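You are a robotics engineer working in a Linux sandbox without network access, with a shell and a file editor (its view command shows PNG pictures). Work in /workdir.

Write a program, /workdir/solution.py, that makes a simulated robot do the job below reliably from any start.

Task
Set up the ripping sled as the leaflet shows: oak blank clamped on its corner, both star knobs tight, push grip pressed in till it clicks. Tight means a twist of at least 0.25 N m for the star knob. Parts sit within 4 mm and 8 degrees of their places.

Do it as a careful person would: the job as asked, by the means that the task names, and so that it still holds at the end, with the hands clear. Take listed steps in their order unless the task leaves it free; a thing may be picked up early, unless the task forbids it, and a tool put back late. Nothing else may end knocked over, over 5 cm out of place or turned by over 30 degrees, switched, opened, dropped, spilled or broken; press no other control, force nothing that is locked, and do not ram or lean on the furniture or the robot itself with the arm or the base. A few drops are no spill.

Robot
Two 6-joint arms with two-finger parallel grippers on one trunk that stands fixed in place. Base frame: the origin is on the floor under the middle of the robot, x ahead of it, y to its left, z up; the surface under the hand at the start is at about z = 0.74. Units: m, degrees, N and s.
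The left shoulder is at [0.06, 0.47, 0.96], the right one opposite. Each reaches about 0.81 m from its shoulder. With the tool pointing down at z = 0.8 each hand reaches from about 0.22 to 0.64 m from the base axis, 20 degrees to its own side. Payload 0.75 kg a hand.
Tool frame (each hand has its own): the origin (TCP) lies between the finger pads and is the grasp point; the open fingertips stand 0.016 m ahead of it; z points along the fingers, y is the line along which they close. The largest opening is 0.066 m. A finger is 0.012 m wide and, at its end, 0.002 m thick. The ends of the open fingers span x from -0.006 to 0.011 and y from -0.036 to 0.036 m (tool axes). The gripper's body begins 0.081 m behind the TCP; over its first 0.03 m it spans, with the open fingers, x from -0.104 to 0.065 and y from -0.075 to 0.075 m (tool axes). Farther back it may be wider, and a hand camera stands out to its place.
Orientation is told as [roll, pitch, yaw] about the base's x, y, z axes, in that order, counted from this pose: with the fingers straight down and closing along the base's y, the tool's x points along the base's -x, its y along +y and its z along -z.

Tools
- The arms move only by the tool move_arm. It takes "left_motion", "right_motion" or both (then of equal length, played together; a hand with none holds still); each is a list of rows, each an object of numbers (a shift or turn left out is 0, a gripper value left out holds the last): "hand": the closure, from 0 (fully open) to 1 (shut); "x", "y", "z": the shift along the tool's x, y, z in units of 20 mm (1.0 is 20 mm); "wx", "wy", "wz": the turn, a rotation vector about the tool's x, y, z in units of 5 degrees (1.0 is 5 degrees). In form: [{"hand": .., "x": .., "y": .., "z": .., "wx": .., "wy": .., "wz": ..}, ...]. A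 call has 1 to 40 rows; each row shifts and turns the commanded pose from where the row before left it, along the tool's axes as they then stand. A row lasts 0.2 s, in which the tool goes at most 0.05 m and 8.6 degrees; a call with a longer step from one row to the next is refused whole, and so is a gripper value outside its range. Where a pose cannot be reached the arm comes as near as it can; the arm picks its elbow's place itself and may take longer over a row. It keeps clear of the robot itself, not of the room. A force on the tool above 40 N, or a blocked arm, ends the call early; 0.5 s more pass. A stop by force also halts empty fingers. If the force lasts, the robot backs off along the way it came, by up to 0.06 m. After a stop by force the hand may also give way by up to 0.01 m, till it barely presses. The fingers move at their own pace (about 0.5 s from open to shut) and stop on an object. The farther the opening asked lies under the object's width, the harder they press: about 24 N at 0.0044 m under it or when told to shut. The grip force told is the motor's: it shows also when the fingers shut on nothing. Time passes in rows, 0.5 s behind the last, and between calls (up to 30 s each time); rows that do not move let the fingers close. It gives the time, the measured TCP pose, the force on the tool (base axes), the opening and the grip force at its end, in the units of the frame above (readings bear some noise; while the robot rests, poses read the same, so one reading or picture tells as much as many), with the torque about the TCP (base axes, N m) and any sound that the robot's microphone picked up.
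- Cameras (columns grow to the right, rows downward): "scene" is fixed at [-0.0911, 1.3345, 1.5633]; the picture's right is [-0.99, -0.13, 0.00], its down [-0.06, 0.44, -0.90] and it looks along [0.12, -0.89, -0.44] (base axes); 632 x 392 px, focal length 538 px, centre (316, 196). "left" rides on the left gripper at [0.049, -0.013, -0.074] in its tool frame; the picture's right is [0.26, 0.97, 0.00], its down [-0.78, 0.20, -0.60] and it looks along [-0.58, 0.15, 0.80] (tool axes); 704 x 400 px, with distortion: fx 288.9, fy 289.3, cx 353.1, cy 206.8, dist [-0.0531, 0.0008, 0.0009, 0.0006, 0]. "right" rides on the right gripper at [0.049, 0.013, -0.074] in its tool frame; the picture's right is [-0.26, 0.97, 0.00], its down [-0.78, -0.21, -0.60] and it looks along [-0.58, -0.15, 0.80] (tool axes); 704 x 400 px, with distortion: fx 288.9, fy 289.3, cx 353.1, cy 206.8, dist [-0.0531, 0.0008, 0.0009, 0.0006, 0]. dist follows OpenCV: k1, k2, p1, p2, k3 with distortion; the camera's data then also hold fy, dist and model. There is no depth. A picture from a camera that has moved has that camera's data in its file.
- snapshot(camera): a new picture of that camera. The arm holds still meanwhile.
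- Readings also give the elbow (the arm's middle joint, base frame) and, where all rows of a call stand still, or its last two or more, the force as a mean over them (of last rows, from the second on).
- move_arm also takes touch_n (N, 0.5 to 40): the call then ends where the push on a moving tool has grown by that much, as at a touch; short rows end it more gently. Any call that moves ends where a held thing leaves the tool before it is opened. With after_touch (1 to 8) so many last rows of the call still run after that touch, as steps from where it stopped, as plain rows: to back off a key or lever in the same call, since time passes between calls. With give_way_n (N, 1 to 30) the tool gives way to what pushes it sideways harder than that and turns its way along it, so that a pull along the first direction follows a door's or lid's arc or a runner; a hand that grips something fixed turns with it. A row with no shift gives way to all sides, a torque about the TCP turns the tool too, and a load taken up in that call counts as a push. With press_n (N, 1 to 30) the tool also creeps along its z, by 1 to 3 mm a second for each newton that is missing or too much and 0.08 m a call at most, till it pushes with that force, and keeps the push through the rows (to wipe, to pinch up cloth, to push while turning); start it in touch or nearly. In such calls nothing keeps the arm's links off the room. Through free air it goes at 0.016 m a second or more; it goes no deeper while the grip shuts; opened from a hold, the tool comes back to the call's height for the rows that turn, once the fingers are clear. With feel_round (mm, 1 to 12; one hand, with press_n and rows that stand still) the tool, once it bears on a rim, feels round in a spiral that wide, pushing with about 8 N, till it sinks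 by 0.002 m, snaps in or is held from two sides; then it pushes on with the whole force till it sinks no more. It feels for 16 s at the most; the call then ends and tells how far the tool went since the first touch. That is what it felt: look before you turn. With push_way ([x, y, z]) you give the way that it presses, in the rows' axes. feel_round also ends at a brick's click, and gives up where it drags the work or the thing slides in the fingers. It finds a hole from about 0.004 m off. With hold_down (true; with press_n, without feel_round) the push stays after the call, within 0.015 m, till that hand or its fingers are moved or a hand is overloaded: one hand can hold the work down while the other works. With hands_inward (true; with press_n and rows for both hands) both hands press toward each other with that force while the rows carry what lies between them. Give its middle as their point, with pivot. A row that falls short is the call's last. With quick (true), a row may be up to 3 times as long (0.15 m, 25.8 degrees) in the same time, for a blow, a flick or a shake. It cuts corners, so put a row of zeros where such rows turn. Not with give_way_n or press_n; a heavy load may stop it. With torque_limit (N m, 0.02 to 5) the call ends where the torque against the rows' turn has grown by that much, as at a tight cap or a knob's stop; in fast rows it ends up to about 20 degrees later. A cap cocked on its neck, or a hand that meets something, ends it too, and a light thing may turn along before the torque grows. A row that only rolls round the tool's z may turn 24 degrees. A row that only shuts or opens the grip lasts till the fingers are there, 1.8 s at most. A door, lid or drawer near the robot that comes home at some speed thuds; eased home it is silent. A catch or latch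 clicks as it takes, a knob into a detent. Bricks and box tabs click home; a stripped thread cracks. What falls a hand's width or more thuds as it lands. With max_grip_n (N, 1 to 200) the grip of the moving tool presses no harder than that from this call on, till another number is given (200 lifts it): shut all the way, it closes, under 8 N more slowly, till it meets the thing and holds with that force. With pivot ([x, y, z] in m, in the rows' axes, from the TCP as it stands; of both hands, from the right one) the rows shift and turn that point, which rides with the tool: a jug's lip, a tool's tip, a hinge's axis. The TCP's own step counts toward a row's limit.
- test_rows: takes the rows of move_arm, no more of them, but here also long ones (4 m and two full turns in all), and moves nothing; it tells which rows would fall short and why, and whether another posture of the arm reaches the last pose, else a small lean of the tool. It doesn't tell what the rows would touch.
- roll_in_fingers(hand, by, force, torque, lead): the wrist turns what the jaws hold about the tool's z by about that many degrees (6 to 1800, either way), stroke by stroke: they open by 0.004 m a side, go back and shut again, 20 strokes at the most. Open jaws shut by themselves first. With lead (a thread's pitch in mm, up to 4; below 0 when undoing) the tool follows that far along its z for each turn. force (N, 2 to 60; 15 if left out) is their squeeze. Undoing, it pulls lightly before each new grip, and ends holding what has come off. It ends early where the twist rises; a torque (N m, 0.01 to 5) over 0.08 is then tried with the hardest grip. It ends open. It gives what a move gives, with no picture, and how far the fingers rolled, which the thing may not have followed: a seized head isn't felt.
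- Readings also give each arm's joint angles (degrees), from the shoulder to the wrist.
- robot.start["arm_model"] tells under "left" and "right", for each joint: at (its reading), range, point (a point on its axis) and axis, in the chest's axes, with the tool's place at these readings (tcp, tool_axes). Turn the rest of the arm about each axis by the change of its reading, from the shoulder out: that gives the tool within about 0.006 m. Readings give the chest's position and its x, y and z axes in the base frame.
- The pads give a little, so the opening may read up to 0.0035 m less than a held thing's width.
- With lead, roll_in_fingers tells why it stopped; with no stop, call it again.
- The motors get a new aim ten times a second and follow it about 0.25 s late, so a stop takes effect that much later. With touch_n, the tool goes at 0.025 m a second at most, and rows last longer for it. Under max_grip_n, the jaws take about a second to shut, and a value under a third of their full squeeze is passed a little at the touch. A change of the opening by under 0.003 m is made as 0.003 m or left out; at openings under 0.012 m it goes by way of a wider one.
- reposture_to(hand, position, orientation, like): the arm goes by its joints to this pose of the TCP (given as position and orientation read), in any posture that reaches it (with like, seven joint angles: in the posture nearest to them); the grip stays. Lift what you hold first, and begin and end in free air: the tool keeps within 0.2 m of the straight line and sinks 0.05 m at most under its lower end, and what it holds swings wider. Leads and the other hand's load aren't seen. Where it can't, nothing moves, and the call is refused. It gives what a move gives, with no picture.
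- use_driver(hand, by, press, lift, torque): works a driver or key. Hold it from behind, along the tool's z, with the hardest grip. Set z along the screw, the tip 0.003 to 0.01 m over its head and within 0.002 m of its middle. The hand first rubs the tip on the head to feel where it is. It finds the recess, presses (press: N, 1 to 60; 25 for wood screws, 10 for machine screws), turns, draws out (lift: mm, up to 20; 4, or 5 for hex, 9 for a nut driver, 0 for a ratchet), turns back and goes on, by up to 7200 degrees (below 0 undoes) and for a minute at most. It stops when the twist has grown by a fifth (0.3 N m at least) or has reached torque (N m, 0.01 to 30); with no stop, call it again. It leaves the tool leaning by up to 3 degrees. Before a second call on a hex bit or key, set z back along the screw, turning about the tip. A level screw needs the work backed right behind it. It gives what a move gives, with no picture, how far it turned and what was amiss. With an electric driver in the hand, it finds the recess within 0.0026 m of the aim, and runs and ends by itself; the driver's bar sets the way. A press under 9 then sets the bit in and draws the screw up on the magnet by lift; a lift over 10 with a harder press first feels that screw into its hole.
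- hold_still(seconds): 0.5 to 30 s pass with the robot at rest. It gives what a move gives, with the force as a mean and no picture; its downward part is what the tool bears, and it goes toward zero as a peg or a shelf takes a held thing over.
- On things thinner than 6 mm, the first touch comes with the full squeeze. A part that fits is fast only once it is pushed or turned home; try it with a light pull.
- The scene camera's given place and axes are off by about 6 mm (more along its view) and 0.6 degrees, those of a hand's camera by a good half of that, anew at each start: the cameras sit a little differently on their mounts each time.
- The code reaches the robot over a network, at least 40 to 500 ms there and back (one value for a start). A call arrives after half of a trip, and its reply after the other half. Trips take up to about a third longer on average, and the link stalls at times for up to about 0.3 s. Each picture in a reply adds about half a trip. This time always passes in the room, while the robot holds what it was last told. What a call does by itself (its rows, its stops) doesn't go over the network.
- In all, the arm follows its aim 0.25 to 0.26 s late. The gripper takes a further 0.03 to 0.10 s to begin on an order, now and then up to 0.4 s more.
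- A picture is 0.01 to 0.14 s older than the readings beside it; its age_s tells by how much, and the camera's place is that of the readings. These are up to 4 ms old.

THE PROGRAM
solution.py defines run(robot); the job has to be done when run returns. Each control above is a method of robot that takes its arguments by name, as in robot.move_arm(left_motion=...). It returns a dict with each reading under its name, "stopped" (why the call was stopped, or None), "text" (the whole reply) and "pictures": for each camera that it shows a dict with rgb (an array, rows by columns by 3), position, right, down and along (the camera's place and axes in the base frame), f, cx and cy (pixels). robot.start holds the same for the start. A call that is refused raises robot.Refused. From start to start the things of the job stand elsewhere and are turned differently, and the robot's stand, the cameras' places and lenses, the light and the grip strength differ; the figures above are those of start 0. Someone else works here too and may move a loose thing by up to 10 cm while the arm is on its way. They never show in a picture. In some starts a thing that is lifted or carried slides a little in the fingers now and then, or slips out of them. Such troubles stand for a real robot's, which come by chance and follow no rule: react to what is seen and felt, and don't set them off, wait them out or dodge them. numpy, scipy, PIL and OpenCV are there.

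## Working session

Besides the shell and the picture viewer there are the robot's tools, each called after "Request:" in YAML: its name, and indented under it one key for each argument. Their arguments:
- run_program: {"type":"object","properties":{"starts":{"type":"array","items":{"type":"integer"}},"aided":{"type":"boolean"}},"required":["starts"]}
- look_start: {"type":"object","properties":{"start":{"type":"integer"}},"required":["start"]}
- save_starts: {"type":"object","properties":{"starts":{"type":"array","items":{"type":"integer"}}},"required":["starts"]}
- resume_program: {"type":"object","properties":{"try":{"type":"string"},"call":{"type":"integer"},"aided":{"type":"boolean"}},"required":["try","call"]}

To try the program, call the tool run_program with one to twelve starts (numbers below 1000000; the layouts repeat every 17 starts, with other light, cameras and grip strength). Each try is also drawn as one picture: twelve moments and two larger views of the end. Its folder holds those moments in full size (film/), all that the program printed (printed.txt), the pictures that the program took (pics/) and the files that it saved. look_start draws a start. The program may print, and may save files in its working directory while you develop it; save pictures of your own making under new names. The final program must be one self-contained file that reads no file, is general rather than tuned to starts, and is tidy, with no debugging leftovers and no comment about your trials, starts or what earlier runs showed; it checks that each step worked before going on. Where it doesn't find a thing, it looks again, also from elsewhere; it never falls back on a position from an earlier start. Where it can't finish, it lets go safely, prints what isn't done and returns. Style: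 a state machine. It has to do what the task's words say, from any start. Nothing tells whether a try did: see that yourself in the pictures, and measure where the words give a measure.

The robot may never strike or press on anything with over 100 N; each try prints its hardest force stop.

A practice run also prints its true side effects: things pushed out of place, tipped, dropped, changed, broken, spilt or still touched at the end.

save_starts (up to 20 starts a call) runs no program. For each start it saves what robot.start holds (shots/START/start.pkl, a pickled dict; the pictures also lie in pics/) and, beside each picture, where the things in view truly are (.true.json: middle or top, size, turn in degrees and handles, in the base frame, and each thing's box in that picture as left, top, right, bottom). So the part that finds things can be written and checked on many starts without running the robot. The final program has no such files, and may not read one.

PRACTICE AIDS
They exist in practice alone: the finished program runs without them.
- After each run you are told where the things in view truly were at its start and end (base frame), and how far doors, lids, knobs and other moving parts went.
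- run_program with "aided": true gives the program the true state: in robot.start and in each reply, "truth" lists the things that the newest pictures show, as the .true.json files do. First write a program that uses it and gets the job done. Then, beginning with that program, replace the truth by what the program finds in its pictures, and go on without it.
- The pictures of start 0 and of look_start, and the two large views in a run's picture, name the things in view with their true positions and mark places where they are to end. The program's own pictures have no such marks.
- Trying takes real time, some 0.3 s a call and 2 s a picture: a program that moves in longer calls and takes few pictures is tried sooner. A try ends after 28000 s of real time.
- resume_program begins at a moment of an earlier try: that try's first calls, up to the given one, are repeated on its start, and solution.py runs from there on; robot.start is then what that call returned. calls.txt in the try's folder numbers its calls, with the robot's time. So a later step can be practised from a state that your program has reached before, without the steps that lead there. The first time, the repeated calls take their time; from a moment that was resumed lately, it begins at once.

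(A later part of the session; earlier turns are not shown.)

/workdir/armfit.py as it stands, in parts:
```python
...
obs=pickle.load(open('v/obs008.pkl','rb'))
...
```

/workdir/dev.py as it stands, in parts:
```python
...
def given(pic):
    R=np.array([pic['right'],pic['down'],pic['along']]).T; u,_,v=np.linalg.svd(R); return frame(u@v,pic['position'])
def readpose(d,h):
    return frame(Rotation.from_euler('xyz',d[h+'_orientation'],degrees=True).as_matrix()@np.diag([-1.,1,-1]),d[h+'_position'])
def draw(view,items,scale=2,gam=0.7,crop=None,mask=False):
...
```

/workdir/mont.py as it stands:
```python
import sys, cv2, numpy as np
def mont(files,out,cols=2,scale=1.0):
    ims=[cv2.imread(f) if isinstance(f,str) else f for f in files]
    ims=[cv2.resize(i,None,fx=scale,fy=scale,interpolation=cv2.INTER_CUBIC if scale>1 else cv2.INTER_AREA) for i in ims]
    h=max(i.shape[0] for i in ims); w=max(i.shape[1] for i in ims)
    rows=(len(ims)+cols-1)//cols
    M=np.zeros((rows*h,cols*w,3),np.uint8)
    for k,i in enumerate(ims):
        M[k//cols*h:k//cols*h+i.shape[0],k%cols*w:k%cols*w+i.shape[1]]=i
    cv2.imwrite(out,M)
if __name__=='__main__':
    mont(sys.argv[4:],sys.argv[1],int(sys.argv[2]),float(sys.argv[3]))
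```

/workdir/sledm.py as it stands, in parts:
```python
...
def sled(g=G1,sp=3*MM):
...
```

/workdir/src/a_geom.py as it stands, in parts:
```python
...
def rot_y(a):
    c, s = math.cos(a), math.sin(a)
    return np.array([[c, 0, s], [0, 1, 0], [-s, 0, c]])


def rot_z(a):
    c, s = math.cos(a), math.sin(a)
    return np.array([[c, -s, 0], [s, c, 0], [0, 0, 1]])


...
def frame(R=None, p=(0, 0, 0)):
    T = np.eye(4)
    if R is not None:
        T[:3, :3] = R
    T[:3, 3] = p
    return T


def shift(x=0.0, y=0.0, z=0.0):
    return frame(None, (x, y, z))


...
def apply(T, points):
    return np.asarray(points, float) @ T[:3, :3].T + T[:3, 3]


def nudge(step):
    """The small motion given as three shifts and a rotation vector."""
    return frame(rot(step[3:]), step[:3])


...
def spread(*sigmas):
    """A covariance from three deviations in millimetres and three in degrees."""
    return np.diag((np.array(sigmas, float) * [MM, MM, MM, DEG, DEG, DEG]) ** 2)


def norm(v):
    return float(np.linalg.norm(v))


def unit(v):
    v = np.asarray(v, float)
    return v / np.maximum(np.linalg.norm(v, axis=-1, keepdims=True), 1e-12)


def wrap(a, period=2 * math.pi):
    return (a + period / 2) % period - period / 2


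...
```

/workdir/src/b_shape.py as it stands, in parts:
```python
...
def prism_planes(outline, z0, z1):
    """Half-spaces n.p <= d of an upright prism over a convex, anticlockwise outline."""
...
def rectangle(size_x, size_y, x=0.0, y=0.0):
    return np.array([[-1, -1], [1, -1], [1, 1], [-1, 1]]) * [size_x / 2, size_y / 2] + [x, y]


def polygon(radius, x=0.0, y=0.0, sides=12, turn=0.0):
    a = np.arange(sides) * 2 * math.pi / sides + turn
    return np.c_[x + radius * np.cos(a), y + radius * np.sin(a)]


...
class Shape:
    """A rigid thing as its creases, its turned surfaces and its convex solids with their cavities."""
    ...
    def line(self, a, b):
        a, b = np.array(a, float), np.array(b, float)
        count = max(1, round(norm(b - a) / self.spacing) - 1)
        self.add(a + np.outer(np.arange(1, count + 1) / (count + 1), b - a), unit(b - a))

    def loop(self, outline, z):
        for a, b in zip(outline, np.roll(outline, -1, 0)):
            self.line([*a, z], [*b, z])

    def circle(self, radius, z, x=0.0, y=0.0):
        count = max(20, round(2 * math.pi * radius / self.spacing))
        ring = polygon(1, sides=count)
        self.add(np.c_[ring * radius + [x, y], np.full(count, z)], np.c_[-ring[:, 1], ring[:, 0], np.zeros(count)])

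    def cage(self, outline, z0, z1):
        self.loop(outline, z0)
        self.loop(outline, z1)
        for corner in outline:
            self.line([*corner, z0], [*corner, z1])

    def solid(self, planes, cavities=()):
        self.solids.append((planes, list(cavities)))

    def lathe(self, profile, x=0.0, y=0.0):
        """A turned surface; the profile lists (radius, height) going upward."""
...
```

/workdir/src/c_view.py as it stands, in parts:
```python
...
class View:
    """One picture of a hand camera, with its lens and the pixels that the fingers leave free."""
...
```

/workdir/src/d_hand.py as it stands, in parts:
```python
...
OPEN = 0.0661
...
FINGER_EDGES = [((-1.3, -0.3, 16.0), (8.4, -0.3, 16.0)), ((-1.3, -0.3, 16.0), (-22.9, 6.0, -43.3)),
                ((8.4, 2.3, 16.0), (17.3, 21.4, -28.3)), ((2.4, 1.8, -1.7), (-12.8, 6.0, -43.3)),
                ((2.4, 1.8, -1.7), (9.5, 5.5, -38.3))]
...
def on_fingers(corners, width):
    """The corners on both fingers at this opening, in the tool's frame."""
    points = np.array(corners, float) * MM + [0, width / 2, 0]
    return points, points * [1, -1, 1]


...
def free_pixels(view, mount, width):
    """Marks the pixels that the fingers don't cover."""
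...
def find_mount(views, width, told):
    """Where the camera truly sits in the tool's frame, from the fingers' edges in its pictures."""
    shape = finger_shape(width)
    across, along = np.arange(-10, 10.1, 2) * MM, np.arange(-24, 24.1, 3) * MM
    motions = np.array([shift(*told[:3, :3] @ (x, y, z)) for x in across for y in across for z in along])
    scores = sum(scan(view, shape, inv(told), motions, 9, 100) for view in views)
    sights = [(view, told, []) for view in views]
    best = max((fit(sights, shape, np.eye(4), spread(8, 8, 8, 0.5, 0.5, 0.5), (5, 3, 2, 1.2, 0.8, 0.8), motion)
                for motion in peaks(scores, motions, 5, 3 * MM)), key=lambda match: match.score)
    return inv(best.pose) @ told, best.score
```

```bash
cd /workdir && cat > src/e_parts.py <<'E'
from d_hand import *


# ---------------------------------------------------------------- the kit, in millimetres

def mm(*values):
    return np.array(values, float) * MM


def box_shape(size_x, size_y, height, x=0.0, cavities=(), spacing=1.5):
    shape = Shape(spacing * MM)
    outline = rectangle(*mm(size_x, size_y, x))
    shape.cage(outline, 0, height * MM)
    shape.solid(prism_planes(outline, 0, height * MM), cavities)
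    return shape


def sled_shape():
    """The origin is the middle of the plate's top; the holes for posts and grip are on its +x side."""
    shape, cavities = Shape(3 * MM), []
    plate = rectangle(*mm(129, 300))
    shape.loop(plate, 0)
    shape.circle(*mm(6.05, 0, 38, 0))
    for side in (-1, 1):
        for size_x, size_y, y, depth in ((49.3, 37.3, 70, 8), (31.2, 17.2, 129, 14)):
            pocket = rectangle(*mm(size_x, size_y, -32, side * y))
            shape.loop(pocket, 0)
            shape.loop(pocket, -depth * MM)
            cavities.append(prism_planes(pocket, -depth * MM, 0.01))
        stud = mm(10, side * 70)
        shape.circle(*mm(6.25, 0, 44, side * 70))
        shape.lathe([mm(3.95, 40), mm(3.95, 74)], *stud)
        shape.circle(*mm(3.1, 76), *stud)
        shape.solid(prism_planes(polygon(3.95 * MM, *stud), 0, 75.5 * MM))
    shape.solid(prism_planes(plate, -18 * MM, 0), cavities)
    return shape


def vee_shape():
    shape = Shape(1.5 * MM)
    profile = mm((-24, 0), (24, 0), (24, 29.8), (14, 29.8), (0, 15.8), (-14, 29.8), (-24, 29.8))
    for (x, z), (x0, z0) in zip(profile, np.roll(profile, 1, 0)):
        shape.line((x, -18 * MM, z), (x, 18 * MM, z))
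        for y in mm(-18, 18):
            shape.line((x, y, z), (x0, y, z0))
    groove = np.array([[1, 0, -1, -15.8 * MM], [-1, 0, -1, -15.8 * MM]]) / math.sqrt(2)
    shape.solid(prism_planes(rectangle(*mm(48, 36)), 0, 29.8 * MM), [groove])
    return shape


def post_shape():
    shape = Shape(1.2 * MM)
    shape.rod(*mm(5.7, 0, 13))
    shape.rod(*mm(11, 13, 62))
    shape.lathe(mm((3.95, 62), (3.95, 73)))
    shape.circle(*mm(3.95, 62))
    shape.circle(*mm(2.55, 74.8))
    shape.solid(prism_planes(polygon(3.95 * MM), *mm(62, 74)))
    return shape


def grip_shape():
    shape = Shape(1.2 * MM)
    profile = mm((12.2, 12.8), (11.4, 19), (9.4, 24), (9.3, 37), (10.8, 44), (14.3, 50), (16.6, 55), (17.4, 60),
                 (17.2, 65), (16.4, 69), (14.5, 72), (9.6, 75.3), (4, 77.3))
    shape.rod(*mm(5.95, 0, 12.8))
    shape.circle(*profile[0])
    shape.lathe(profile)
    for radius, z0, z1 in ((11.6, 12.8, 18), (9, 18, 74), (13.8, 50, 71.5), (16.2, 55, 68.5)):
        shape.solid(prism_planes(polygon(radius * MM), *mm(z0, z1)))
    return shape


def bar_shape():
    """The origin lies under the stud's hole; the hole for the heel post's pin is on its +x side."""
    shape = box_shape(100.3, 23.8, 15.9, -4)
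    for x in (0, 34):
        shape.circle(*mm(4.95, 15.9, x))
    return shape


def washer_shape():
    shape = Shape(1.0 * MM)
    shape.circle(*mm(12.1, 2))
    shape.circle(*mm(4.5, 2))
    shape.solid(prism_planes(polygon(11.8 * MM), 0, 1.8 * MM))
    return shape


def knob_shape():
    """A lobe points along x."""
    shape = Shape(1.2 * MM)
    angle = np.arange(96) * 2 * math.pi / 96
    for mean, z in ((16.75, 23), (18.3, 12.8)):
        radius = mean + 1.57 * np.cos(6 * angle)
        rim = np.c_[radius * np.cos(angle), radius * np.sin(angle), np.full(96, z)] * MM
        shape.add(rim, unit(np.roll(rim, -1, 0) - np.roll(rim, 1, 0)))
    shape.circle(*mm(6.4, 23))
    shape.circle(*mm(4.4, 23))
    shape.rod(*mm(9.7, 0, 12.8))
    shape.solid(prism_planes(polygon(19 * MM, sides=6), *mm(13.3, 22.8)))
    return shape


def blank_shape():
    """The origin is the blank's middle; it is long along y."""
    shape = Shape(2.5 * MM)
    outline = rectangle(*mm(29.8, 238.5))
    shape.cage(outline, *mm(-14.9, 14.9))
    shape.solid(prism_planes(outline, *mm(-14.9, 14.9)))
    return shape


SHAPES = {"sled": sled_shape(), "vee block": vee_shape(), "end stop": box_shape(29.4, 15.4, 51.7),
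          "push grip": grip_shape(), "heel post": post_shape(), "blank": blank_shape(), "clamp bar": bar_shape(),
          "washer": washer_shape(), "star knob": knob_shape()}
E
cat > src/f_arm.py <<'E'
from e_parts import *


# ---------------------------------------------------------------- the arms

UPPER_ARM = (0.05955, 0.3)
FOREARM = 0.3
HAND = 0.2
CRANK = math.atan2(*UPPER_ARM)
DOWN = np.diag([-1.0, 1.0, -1.0])
JOINTS = [0, 1, 3, 4, 5, 6]
# How far an arm may truly be from its readings: its stand's shift and tilt, its joints' zeros, its camera's seat.
ARM_ERRORS = np.r_[mm(6, 6, 3), np.array([0.4, 0.4, 1.5, 1, 1, 4, 2, 4]) * DEG, mm(0.6, 0.6, 0.6), [0.15 * DEG] * 3]


def spin(axis, angles):
    """Turns about the y (1) or z (2) axis, one matrix for each angle."""
    R = np.zeros(np.shape(angles) + (3, 3))
    a, b = (2, 0) if axis == 1 else (0, 1)
    R[..., axis, axis] = 1
    R[..., a, a] = R[..., b, b] = np.cos(angles)
    R[..., b, a] = np.sin(angles)
    R[..., a, b] = -np.sin(angles)
    return R


class Arm:
    """One arm: where it reads, where it was told to be, and how far its readings are from the truth."""

    def __init__(self, robot, side):
        self.robot, self.side = robot, side
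        start, model = robot.start, robot.start["arm_model"][side]
        self.sign = math.copysign(1, model["axis"][0][2])
        self.shoulder = np.array(start["chest position"]) + model["point"][1]
        self.limits = np.radians(np.array(model["range"])[JOINTS])
        self.errors = np.zeros(len(ARM_ERRORS))
        self.note(start)
        picture = start["pictures"][side]
        axes = Rotation.from_matrix(np.array([picture["right"], picture["down"], picture["along"]]).T).as_matrix()
        self.seat = inv(self.chain(self.q)) @ frame(axes, picture["position"])
        self.aim = self.q.copy()
        self.hand = 0.0

    def note(self, reply):
        self.reply = reply
        turn = Rotation.from_euler("xyz", self.read("orientation"), degrees=True).as_matrix() @ DOWN
        self.q = self.solve(frame(turn, self.read("position")))[0]
        self.width = float(self.read("width"))

    def read(self, name):
        return np.array(self.reply[f"{self.side}_{name}"], float)

    def chain(self, q):
        """The tool's pose at these joint angles, as the robot reckons it."""
        q = np.asarray(q)
        upper = spin(2, self.sign * q[..., 0]) @ spin(1, q[..., 1])
        fore = upper @ spin(1, q[..., 2])
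        tool = fore @ spin(2, self.sign * q[..., 3]) @ spin(1, q[..., 4]) @ spin(2, self.sign * q[..., 5])
        T = np.zeros(q.shape[:-1] + (4, 4))
        T[..., :3, :3], T[..., 3, 3] = tool, 1
        T[..., :3, 3] = self.shoulder + upper @ [UPPER_ARM[0], 0, UPPER_ARM[1]] + FOREARM * fore[..., 2] + HAND * tool[..., 2]
        return T

    def solve(self, T):
        """The joint angles for a pose as the robot reckons it, and the reach to spare in metres."""
        wrist = T[..., :3, 3] - HAND * T[..., :3, 2] - self.shoulder
        out, far, upper = np.hypot(wrist[..., 0], wrist[..., 1]), np.linalg.norm(wrist, axis=-1), math.hypot(*UPPER_ARM)
        bend = np.arccos(np.clip((far ** 2 - upper ** 2 - FOREARM ** 2) / (2 * upper * FOREARM), -1, 1))
        lift = np.arctan2(out, wrist[..., 2]) - np.arctan2(FOREARM * np.sin(bend), upper + FOREARM * np.cos(bend)) - CRANK
        swing = np.arctan2(wrist[..., 1], wrist[..., 0])
        M = np.swapaxes(spin(2, swing) @ spin(1, lift + bend + CRANK), -1, -2) @ T[..., :3, :3]
        q = [self.sign * swing, lift, bend + CRANK, self.sign * np.arctan2(M[..., 1, 2], M[..., 0, 2]),
             np.arccos(np.clip(M[..., 2, 2], -1, 1)), self.sign * np.arctan2(M[..., 2, 1], -M[..., 2, 0])]
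        return np.stack(q, -1), upper + FOREARM - far

    def stand(self, errors):
        return shift(*self.shoulder) @ nudge(np.r_[errors[:5], 0]) @ shift(*-self.shoulder)

    def pose(self, q=None, errors=None):
        """The tool's true pose."""
        errors = self.errors if errors is None else errors
        return self.stand(errors) @ self.chain((self.q if q is None else q) + errors[5:11])

    def camera(self, q=None, errors=None):
        errors = self.errors if errors is None else errors
        return self.pose(q, errors) @ self.seat @ nudge(errors[11:])

    def joints(self, T):
        """The readings at which the tool truly has this pose, and the reach to spare."""
        q, spare = self.solve(inv(self.stand(self.errors)) @ T)
        return q - self.errors[5:11], spare

    def room(self, q):
        """How far these joint angles keep from their limits and from the wrist's dead point."""
        return np.minimum(np.minimum(q - self.limits[:, 0], self.limits[:, 1] - q).min(-1), q[..., 4] - 10 * DEG)

    def sag(self, q):
        """How far the soft joints hang beyond their aim under the arm's weight."""
        fore = math.sin(q[1] + q[2])
        return np.array([0, 1.0 * math.sin(q[1] + CRANK) + 0.55 * fore, 0.25 * fore, 0, 0, 0]) * DEG

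    def sync(self):
        """Sets the commanded pose anew, at the pose that is read."""
        aim = self.q - self.sag(self.q)
        T = self.chain(aim)
        angles = Rotation.from_matrix(T[:3, :3] @ DOWN).as_euler("xyz", degrees=True)
        self.note(self.robot.reposture_to(hand=self.side, position=T[:3, 3].tolist(), orientation=angles.tolist(),
                                          like=np.insert(np.degrees(aim), 2, 0).tolist()))
        self.aim = aim

    def play(self, aims, hand=None, **options):
        """Sends one row for each set of joint angles; tells why the motion was stopped, if it was."""
        self.hand = self.hand if hand is None else float(np.clip(hand, 0, 1))
        for first in range(0, len(aims), 40):
            chunk = list(aims[first:first + 40])
            poses = self.chain(np.array([self.aim] + chunk))
            steps = [gap(a, b) / [0.02, 0.02, 0.02, 5 * DEG, 5 * DEG, 5 * DEG] for a, b in zip(poses, poses[1:])]
            rows = [dict(zip(("x", "y", "z", "wx", "wy", "wz"), step.tolist()), hand=self.hand) for step in steps]
            self.note(self.robot.move_arm(**{self.side + "_motion": rows}, **options))
            self.aim = np.array(chunk[-1])
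            if self.reply["stopped"]:
                return self.reply["stopped"]
        return None

    def route(self, corners, pace):
        """Joint angles through the corners from the present aim, at so many metres a row at most, eased at both ends."""
        corners = np.array([self.aim] + list(corners))
        fine = np.vstack([corners[:1]] + [np.linspace(a, b, 25)[1:] for a, b in zip(corners, corners[1:])])
        poses = self.chain(fine)
        moved = np.linalg.norm(np.diff(poses[:, :3, 3], axis=0), axis=1)
        turned = np.linalg.norm(np.diff(poses[:, :3, :3], axis=0), axis=(1, 2)) / math.sqrt(2)
        rows = np.r_[0, np.cumsum(np.maximum(moved / pace, turned / min(7.5 * DEG, pace / 0.08)) + 1e-9)]
        count = math.ceil(rows[-1] + 0.5) + 1
        speeds = np.minimum(np.minimum(np.arange(count) + 0.5, count - np.arange(count) - 0.5) / 1.5, 1)
        while rows[-1] > speeds.sum():
            speeds = np.insert(speeds, len(speeds) // 2, 1)
        at = np.cumsum(speeds) / speeds.sum() * rows[-1]
        return np.stack([np.interp(at, rows, joint) for joint in fine.T], 1)

    def move(self, *corners, pace=0.035, **options):
        """Goes through these joint readings, allowing for the sag."""
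        return self.play(self.route([q - self.sag(q) for q in corners], pace), **options)

    def grip(self, width, rows=3):
        return self.play([self.aim] * rows, hand=1 - width / OPEN)


class Sight:
    """A picture together with the readings at which it was taken."""

    def __init__(self, arm, picture):
        self.arm, self.q, self.width = arm, arm.q.copy(), arm.width
        self.view = View(picture)

    def mask(self):
        self.view.free, self.view.fields = free_pixels(self.view, self.arm.seat, self.width), {}
        return self

    @property
    def camera(self):
        return self.arm.camera(self.q)


class Gauge:
    """A Kalman filter over both arms' errors and the sled's pose, fed with sightings of the sled."""

    SCATTER = spread(0.25, 0.25, 0.25, 0.06, 0.06, 0.06)

    def __init__(self, arms, sled):
        self.arms, self.origin = list(arms), sled
        self.first = np.diag(np.r_[ARM_ERRORS, ARM_ERRORS, mm(50, 50, 10), 0.1 * DEG, 0.1 * DEG, 15 * DEG] ** 2)
        self.cov = self.first.copy()
        self.set(np.zeros(len(self.cov)))

    def set(self, state):
        self.state = state
        self.sled = self.origin @ nudge(state[-6:])
        for arm in self.arms:
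            arm.errors = state[self.part(arm)]

    def part(self, arm):
        first = self.arms.index(arm) * len(ARM_ERRORS)
        return slice(first, first + len(ARM_ERRORS))

    def predict(self, arm, q):
        """The sled's pose in the camera's frame, and how it changes with the state."""
        def seen(state):
            return inv(arm.camera(q, state[self.part(arm)])) @ self.origin @ nudge(state[-6:])

        pose, size = seen(self.state), len(self.state)
        rate = np.zeros((6, size))
        for k in [*range(size)[self.part(arm)], *range(size - 6, size)]:
            rate[:, k] = gap(pose, seen(self.state + 1e-5 * np.eye(size)[k])) / 1e-5
        return pose, rate

    def doubt(self, sight):
        rate = self.predict(sight.arm, sight.q)[1]
        return rate @ self.cov @ rate.T + self.SCATTER

    def learn(self, sightings, afresh=False):
        """Takes in (arm, readings, sled's pose in the camera's frame, information on it) for some pictures."""
        before = np.zeros(len(self.state)) if afresh else self.state
        for _ in range(4 if afresh else 1):
            info = np.linalg.inv(self.first if afresh else self.cov)
            pull = info @ (before - self.state)
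            for arm, q, seen, told in sightings:
                pose, rate = self.predict(arm, q)
                weight = told @ np.linalg.inv(np.eye(6) + self.SCATTER @ told)
                info, pull = info + rate.T @ weight @ rate, pull + rate.T @ weight @ gap(pose, seen)
            self.set(self.state + np.linalg.solve(info, pull))
        self.cov = np.linalg.inv(info)

    def loosen(self, metres, angle):
        """Allows for the sled having been moved on the table."""
        self.cov[-6:, -6:] += np.diag([metres ** 2, metres ** 2, 0, 0, 0, angle ** 2])
E
cat > build.py <<'E'
import sys,glob,re
out=[]
files=sorted(glob.glob('/workdir/src/[a-z]_*.py'))
if len(sys.argv)>1: files=[f for f in files if f.split('/')[-1][0]<=sys.argv[1]]+sys.argv[2:]
for f in files:
    s=open(f).read(); s=re.sub(r'^from [a-z]_\w+ import \*\n+','',s); out.append(s.strip('\n'))
open('/workdir/solution.py','w').write('\n\n\n'.join(out)+'\n')
E
cat > /tmp/a.py <<'E'
from dev import *
from f_arm import *
import armfit
class R: start=pickle.load(open('shots/3/start.pkl','rb'))
for h in('left','right'):
    a=Arm(R,h); print(a.sign,a.shoulder,np.degrees(a.q),R.start[h+'_joint angles'],a.seat[:3,3]/MM)
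    print(np.degrees(a.route([a.q+[.3,.2,0,0,0,1]],.035)-a.q).T)
X=[];Y=[]
for (st,h),(W,M,L) in armfit.obs.items():
    for l in L:
        q=l['q'];X.append([math.sin(q[1]+CRANK),math.sin(q[1]+q[2]),math.sin(q[1]+q[2]+q[4])]);Y.append(np.degrees(q-l['cq']))
c=np.linalg.lstsq(X,Y,rcond=None)[0];print(c.T,(Y-X@c).std(0))
E
./py /tmp/a.py
```

```text
-1.0 [0.06 0.47 0.96] [51.92 17.07 78.75  0.15 85.44 51.79] [51.9, 17.1, 0.0, 78.8, 0.1, 85.4, 51.7] [ 48.94 -14.12 -74.37]
[[ 0.86  3.45  6.04  8.62 11.2  13.77 16.34 17.19]
 [ 0.58  2.3   4.03  5.75  7.47  9.18 10.89 11.46]
 [ 0.    0.    0.    0.    0.    0.    0.    0.  ]
 [ 0.    0.    0.    0.    0.    0.    0.    0.  ]
 [ 0.    0.    0.    0.    0.    0.    0.    0.  ]
 [ 2.88 11.51 20.14 28.75 37.34 45.91 54.45 57.3 ]]
1.0 [ 0.06 -0.47  0.96] [51.82 16.45 68.97  0.13 95.71 51.32] [51.8, 16.4, 0.0, 69.1, 0.1, 95.7, 51.3] [ 47.85  12.15 -75.82]
[[ 0.86  3.45  6.04  8.62 11.2  13.77 16.34 17.19]
 [ 0.58  2.3   4.03  5.75  7.47  9.18 10.89 11.46]
 [ 0.    0.    0.    0.    0.    0.    0.    0.  ]
 [ 0.    0.    0.    0.    0.    0.    0.    0.  ]
 [ 0.    0.    0.    0.    0.    0.    0.    0.  ]
 [ 2.88 11.51 20.13 28.74 37.34 45.91 54.45 57.3 ]]
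[[ 0.02 -0.03 -0.07]
 [-0.5   1.34  0.92]
 [ 0.78  0.31 -0.79]
 [-0.   -0.03  0.07]
 [-0.   -0.15  0.73]
 [ 0.01  0.   -0.27]] [0.23 0.77 0.8  0.33 0.41 0.46]
```

```bash
cd /workdir && python - <<'E'
s=open('src/f_arm.py').read()
a=s.index('        fore = math.sin(q[1] + q[2])'); b=s.index('    def sync')
s=s[:a]+'''        hand = math.sin(q[1] + q[2] + q[4])
        return np.array([0, 1.1 + 0.5 * hand, 0.4, 0, 0.5 * hand - 0.1, 0]) * DEG

'''+s[b:]
open('src/f_arm.py','w').write(s)
E
cat > x1.py <<'E'
import pickle
np.set_printoptions(precision=2,suppress=True,linewidth=200)
def run(robot):
    arms={h:Arm(robot,h) for h in('left','right')}
    L,R=arms['left'],arms['right']
    for a in(L,R): a.sync()
    log=[]
    L.move(L.joints(frame(DOWN,(.3,.3,1.05)))[0])
    for Rr in (rot_z(0.9)@rot_y(-1.45)@DOWN, rot_z(0.9)@rot_y(-1.45)@DOWN@rot_z(1.57),rot_z(0.9)@rot_y(-1.45)@DOWN@rot_z(-1.57),rot_z(0.9)@rot_y(-1.45)@DOWN@rot_z(2.8)):
        q,s=R.joints(frame(Rr,(.46,.03,.90)))
        q=np.array([q[0],q[1],q[2],0,q[4]*np.cos(q[3]),wrap(q[3]+q[5])])
        R.move(q)
        T=R.pose()
        c=apply(T,(0,0,-.07))
        ray=unit([0,-.42,1])
        Rc=rot_z(-0.9)@DOWN@L.seat[:3,:3]; d=Rc@ray
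        cam=frame(Rc,c-d*.27)
        ql,s=L.joints(cam@inv(L.seat));print(np.degrees(q),np.degrees(ql),s)
        L.move(ql)
        log.append((robot.snapshot(camera='left')['pictures']['left'],L.camera(),R.pose(),robot.snapshot(camera='scene')['pictures']['scene']))
    pickle.dump(log,open('log.pkl','wb'))
E
python build.py f x1.py
```

```text
(no output)
```

Request:
run_program:
  starts: [3]

```text
start 3: the program ran to its end; ended at 32 s after 19 calls; force stops 0; side effects: none; picture: runs/010_start3/film.png
truly, at the start (base frame, m): vee block middle [0.506, 0.344, 0.755], turned 71.0 degrees; end stop middle [0.383, 0.112, 0.766], turned -74.0 degrees; heel post middle [0.474, -0.408, 0.777], turned 2.0 degrees; clamp bar middle [0.531, 0.258, 0.748], turned -52.0 degrees; washer middle [0.382, -0.362, 0.753], turned -85.0 degrees; vee block middle [0.471, 0.132, 0.755], turned -92.0 degrees; end stop middle [0.417, 0.19, 0.766], turned 136.0 degrees; heel post middle [0.356, -0.137, 0.777], turned 100.0 degrees; clamp bar middle [0.656, 0.204, 0.748], turned -57.0 degrees; washer middle [0.434, -0.362, 0.753], turned -95.0 degrees; short oak blank middle [0.416, -0.169, 0.755], turned -84.0 degrees; star knob middle [0.571, -0.287, 0.751], turned -95.0 degrees; star knob middle [0.498, -0.302, 0.751], turned 48.0 degrees; push grip middle [0.713, -0.283, 0.755], turned -21.0 degrees; ripping sled middle [0.542, -0.075, 0.79], turned -90.0 degrees; rubber ring middle [0.588, 0.332, 0.744], turned -90.0 degrees
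truly, at the end (base frame, m): vee block middle [0.506, 0.344, 0.755], turned 71.0 degrees; end stop middle [0.383, 0.112, 0.766], turned -74.0 degrees; heel post middle [0.474, -0.408, 0.777], turned 2.0 degrees; clamp bar middle [0.531, 0.258, 0.748], turned -52.0 degrees; vee block middle [0.471, 0.132, 0.755], turned -92.0 degrees; end stop middle [0.417, 0.19, 0.766], turned 136.0 degrees; heel post middle [0.356, -0.137, 0.777], turned 100.0 degrees; clamp bar middle [0.656, 0.204, 0.748], turned -57.0 degrees; short oak blank middle [0.416, -0.169, 0.755], turned -84.0 degrees; star knob middle [0.571, -0.287, 0.751], turned -95.0 degrees; star knob middle [0.498, -0.302, 0.751], turned 48.0 degrees; push grip middle [0.713, -0.283, 0.755], turned -21.0 degrees; ripping sled middle [0.542, -0.075, 0.79], turned -90.0 degrees; rubber ring middle [0.588, 0.332, 0.744], turned -90.0 degrees; rubber ring middle [0.652, 0.332, 0.744], turned -90.0 degrees; walnut socket knob middle [0.715, 0.332, 0.757], turned -79.0 degrees
[ 51.23  40.94  97.22   0.   -41.24  -0.17] [ 54.31  48.27  11.23  -0.   120.5    2.75] -0.08235807919969551
[ 51.23  40.94  97.22   0.   -41.24  89.79] [ 54.38  48.56  11.23  -0.   120.21   2.81] -0.08207907342646992
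[ 51.23  40.94  97.22   0.   -41.24 -90.12] [ 54.42  48.67  11.23  -0.   120.1    2.85] -0.0823883672023833
[ 51.23  40.94  97.22   0.   -41.24 160.26] [ 54.42  48.73  11.23  -0.   120.04   2.85] -0.08275045599487496
```

```bash
cd /workdir && cat > /tmp/a.py <<'E'
from dev import *
log=pickle.load(open('runs/010_start3/log.pkl','rb'))
ims=[]
for pic,cam,T,sc in log:
    v=View(pic); S=Shape(4*MM); S.cage(rectangle(.169,.15,-.0195),-.111,-.081)
    for e in FINGER_EDGES:
        for a,b in on_fingers(e,OPEN): S.line(a,b)
    ims.append(draw(v,[(S,inv(cam)@T)],1.3,.45))
mont(ims,'v/a.png',2)
E
./py /tmp/a.py
```

```text
(no output)
```

View /workdir/v/a.png

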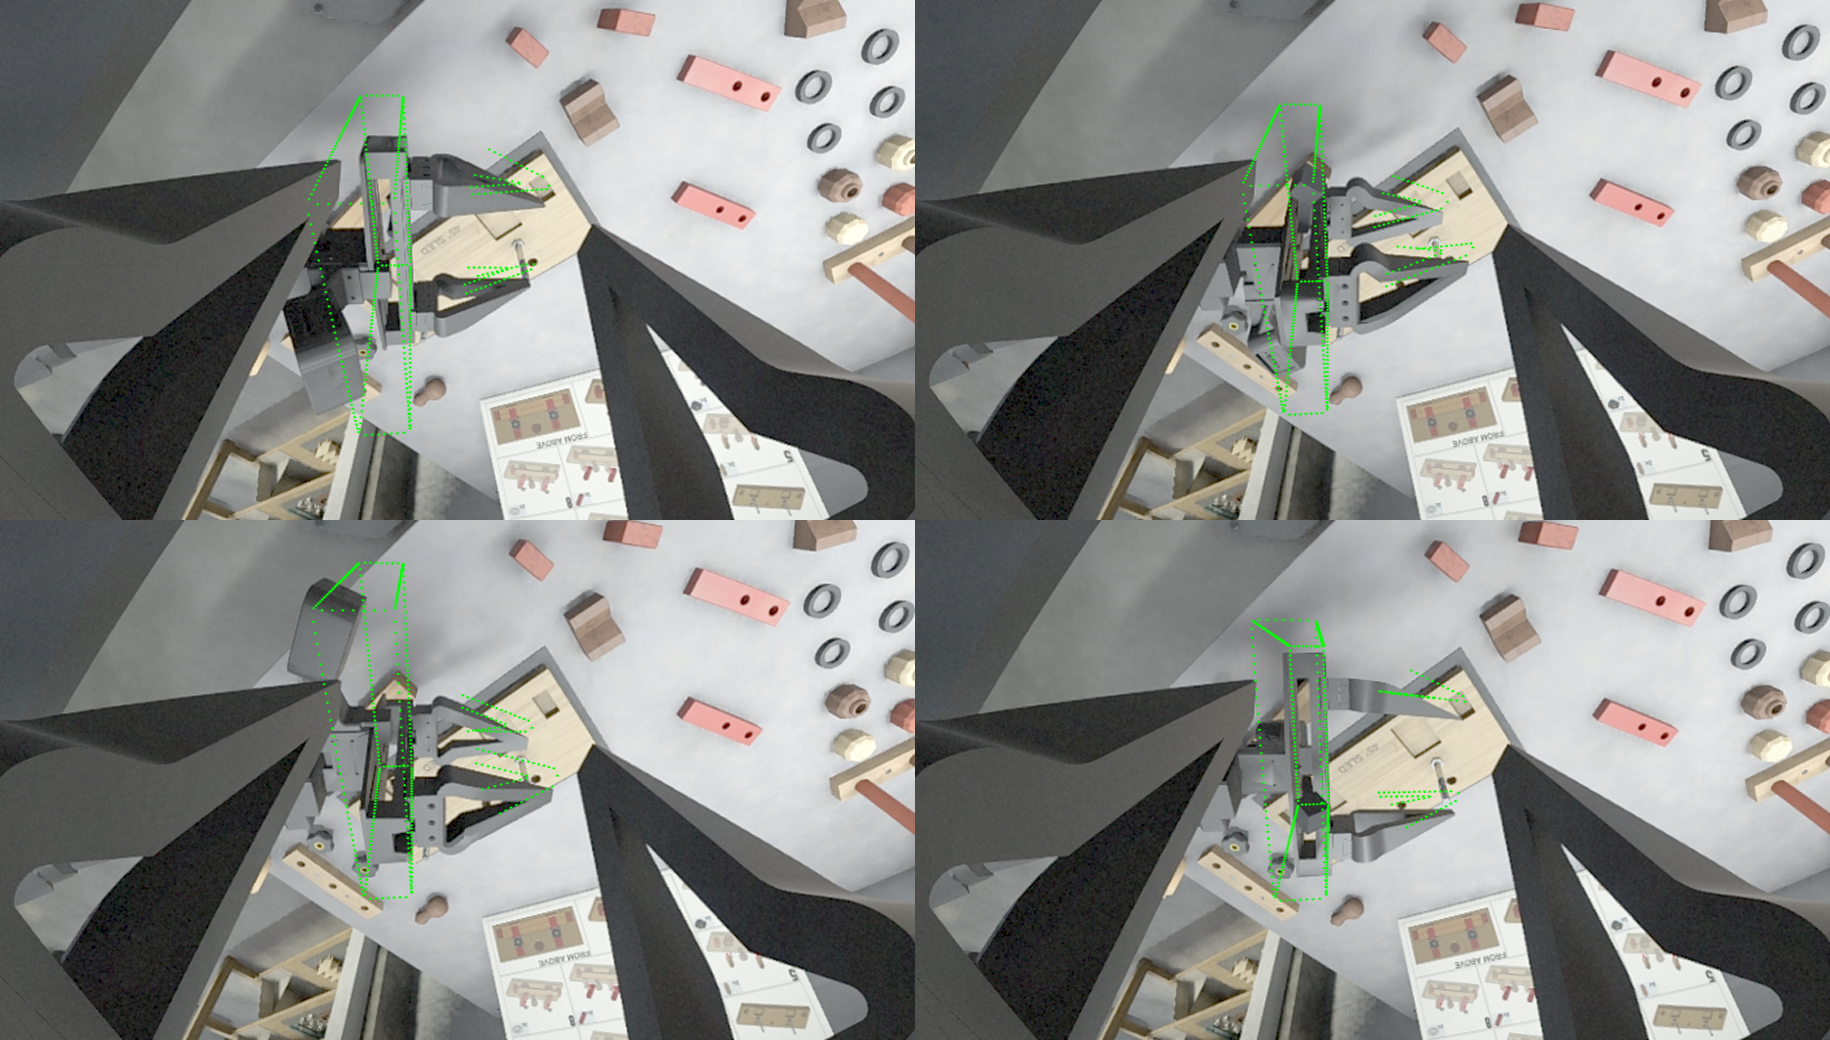

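```bash
cd /workdir
cat > src/g_space.py <<'E'
from f_arm import *


# ---------------------------------------------------------------- free space

GRIPPER_BOXES = [((-25, 25), (-75, 75), (-108, -81)), ((25, 66), (-30, 30), (-100, -68)),
                 ((-106, -25), (-24, 24), (-150, -98)), ((-30, 30), (-32, 32), (-215, -108))]
# A finger's sections: z, then its span in x and its span out from the pad.
FINGER_SECTIONS = np.array([(16, -1.3, 8.4, 0, 2.3), (-34, -19.5, 19, 5, 24), (-50, -25, 28, 6.5, 28), (-81, -25, 22, 8, 32)])


def skin(spans, spacing):
    """Points on the faces of a box."""
    axes = [np.linspace(a, b, max(2, round((b - a) / spacing) + 1)) for a, b in spans]
    grid = np.stack(np.meshgrid(*axes), -1).reshape(-1, 3)
    return grid[np.isclose(grid[:, :, None], np.array(spans)[None]).any((1, 2))]


def finger_skin():
    rings = []
    for z in (16, 12, 7, 2, -4, -10, -17, -25, -34, -42, -50, -60, -70):
        x0, x1, y0, y1 = (np.interp(-z, -FINGER_SECTIONS[:, 0], column) for column in FINGER_SECTIONS[:, 1:].T)
        ring = skin(((x0, x1), (y0, y1), (0, 1000)), 5.5 - z / 12 if z < 0 else 5)
        ring = ring[ring[:, 2] == np.unique(ring[:, 2])[1]]
        rings.append(ring * [1, 1, 0] + [0, 0, z])
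    return np.vstack(rings)


BODY_SKIN = np.vstack([skin(spans, 17) for spans in GRIPPER_BOXES]) * MM
FINGER_SKIN = finger_skin()


def solid_tops(planes, x, y):
    """How high a convex solid reaches over these spots; minus infinity beside it."""
    room = planes[:, 3] - x[..., None] * planes[:, 0] - y[..., None] * planes[:, 1]
    slope = np.where(np.abs(planes[:, 2]) < 1e-6, 1e-6, planes[:, 2])
    top = np.where(slope > 0, room / slope, np.inf).min(-1)
    bottom = np.where(slope < 0, room / slope, -np.inf).max(-1)
    return np.where(top > bottom, top, -np.inf)


class Space:
    """How far any point is from the table and from what stands on it."""

    CELL = 2.5 * MM
    LAYER = 3 * MM
    CORNER = np.array([0.0, -0.8])
    X, Y = np.meshgrid(np.arange(400) * CELL + CORNER[0], np.arange(640) * CELL + CORNER[1], indexing="ij")
    FAR = 0.04

    def __init__(self, table, clutter, bodies):
        self.table = table
        self.heights = clutter.copy()
        for shape, pose in bodies:
            self.stamp(self.heights, shape, shift(z=-table) @ pose)
        self.levels = np.r_[np.arange(40) * self.LAYER, 0.12 + np.arange(16) * 4 * self.LAYER]
        self.distance = np.empty((len(self.levels),) + self.X.shape, np.float16)
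        below = np.zeros(self.X.shape, np.float32)
        for k, level in enumerate(self.levels):
            beside = cv2.distanceTransform((self.heights < level).astype(np.uint8), cv2.DIST_L2, 3) * self.CELL
            rise = level - self.levels[max(k - 1, 0)]
            below = np.minimum(np.minimum(np.maximum(beside - self.CELL / 2, 0), below + rise), self.FAR)
            self.distance[k] = below

    @classmethod
    def cells(cls, points):
        index = np.rint((points[..., :2] - cls.CORNER) / cls.CELL).astype(np.intp)
        return np.clip(index[..., 0], 0, cls.X.shape[0] - 1), np.clip(index[..., 1], 0, cls.X.shape[1] - 1)

    @classmethod
    def stamp(cls, heights, shape, pose):
        rows, cols = cls.cells(apply(pose, shape.points))
        area = np.s_[max(rows.min() - 8, 0):rows.max() + 9, max(cols.min() - 8, 0):cols.max() + 9]
        for planes, _ in shape.solids:
            normals = planes[:, :3] @ pose[:3, :3].T
            placed = np.c_[normals, planes[:, 3] + normals @ pose[:3, 3]]
            heights[area] = np.maximum(heights[area], solid_tops(placed, cls.X[area], cls.Y[area]))

    def clear(self, poses, points):
        """For each pose, the least distance of these points of it from anything; below zero within something."""
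        where = np.float32(points) @ np.float32(poses[..., :3, :3]).swapaxes(-1, -2) + np.float32(poses[..., None, :3, 3])
        rows, cols = self.cells(where)
        z = where[..., 2] - self.table
        layer = np.clip(np.searchsorted(self.levels, z) - 1, 0, len(self.levels) - 1)
        over = z - self.heights[rows, cols]
        return np.minimum(self.distance[layer, rows, cols] + self.LAYER / 2, over).min(-1)

    def gripper(self, poses, width):
        """The fingers' clearance, or the body's less a margin for it."""
        fingers = self.clear(poses, np.vstack(on_fingers(FINGER_SKIN, width)))
        return np.minimum(fingers, self.clear(poses, BODY_SKIN) - 6 * MM)
E
cat > /tmp/a.py <<'E'
from dev import *
from g_space import *
print(len(BODY_SKIN),len(FINGER_SKIN))
t=time.time();s=Space(.74,np.zeros(Space.X.shape,np.float32),[(SHAPES['sled'],shift(.5,0,.761)),(SHAPES['push grip'],frame(rot_y(1.5),(.3,.2,.755)))]);print(time.time()-t)
P=np.array([frame(DOWN,(.468,.07,z)) for z in np.linspace(.77,.8,1000)])
t=time.time();print(s.gripper(P,.05)[::100]/MM,time.time()-t)
E
./py /tmp/a.py
```

```text
356 146
0.20031046867370605
[-7.   -4.   -0.99  2.01  5.01  8.02 11.02 14.02 17.02 20.03] 0.04312276840209961
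```

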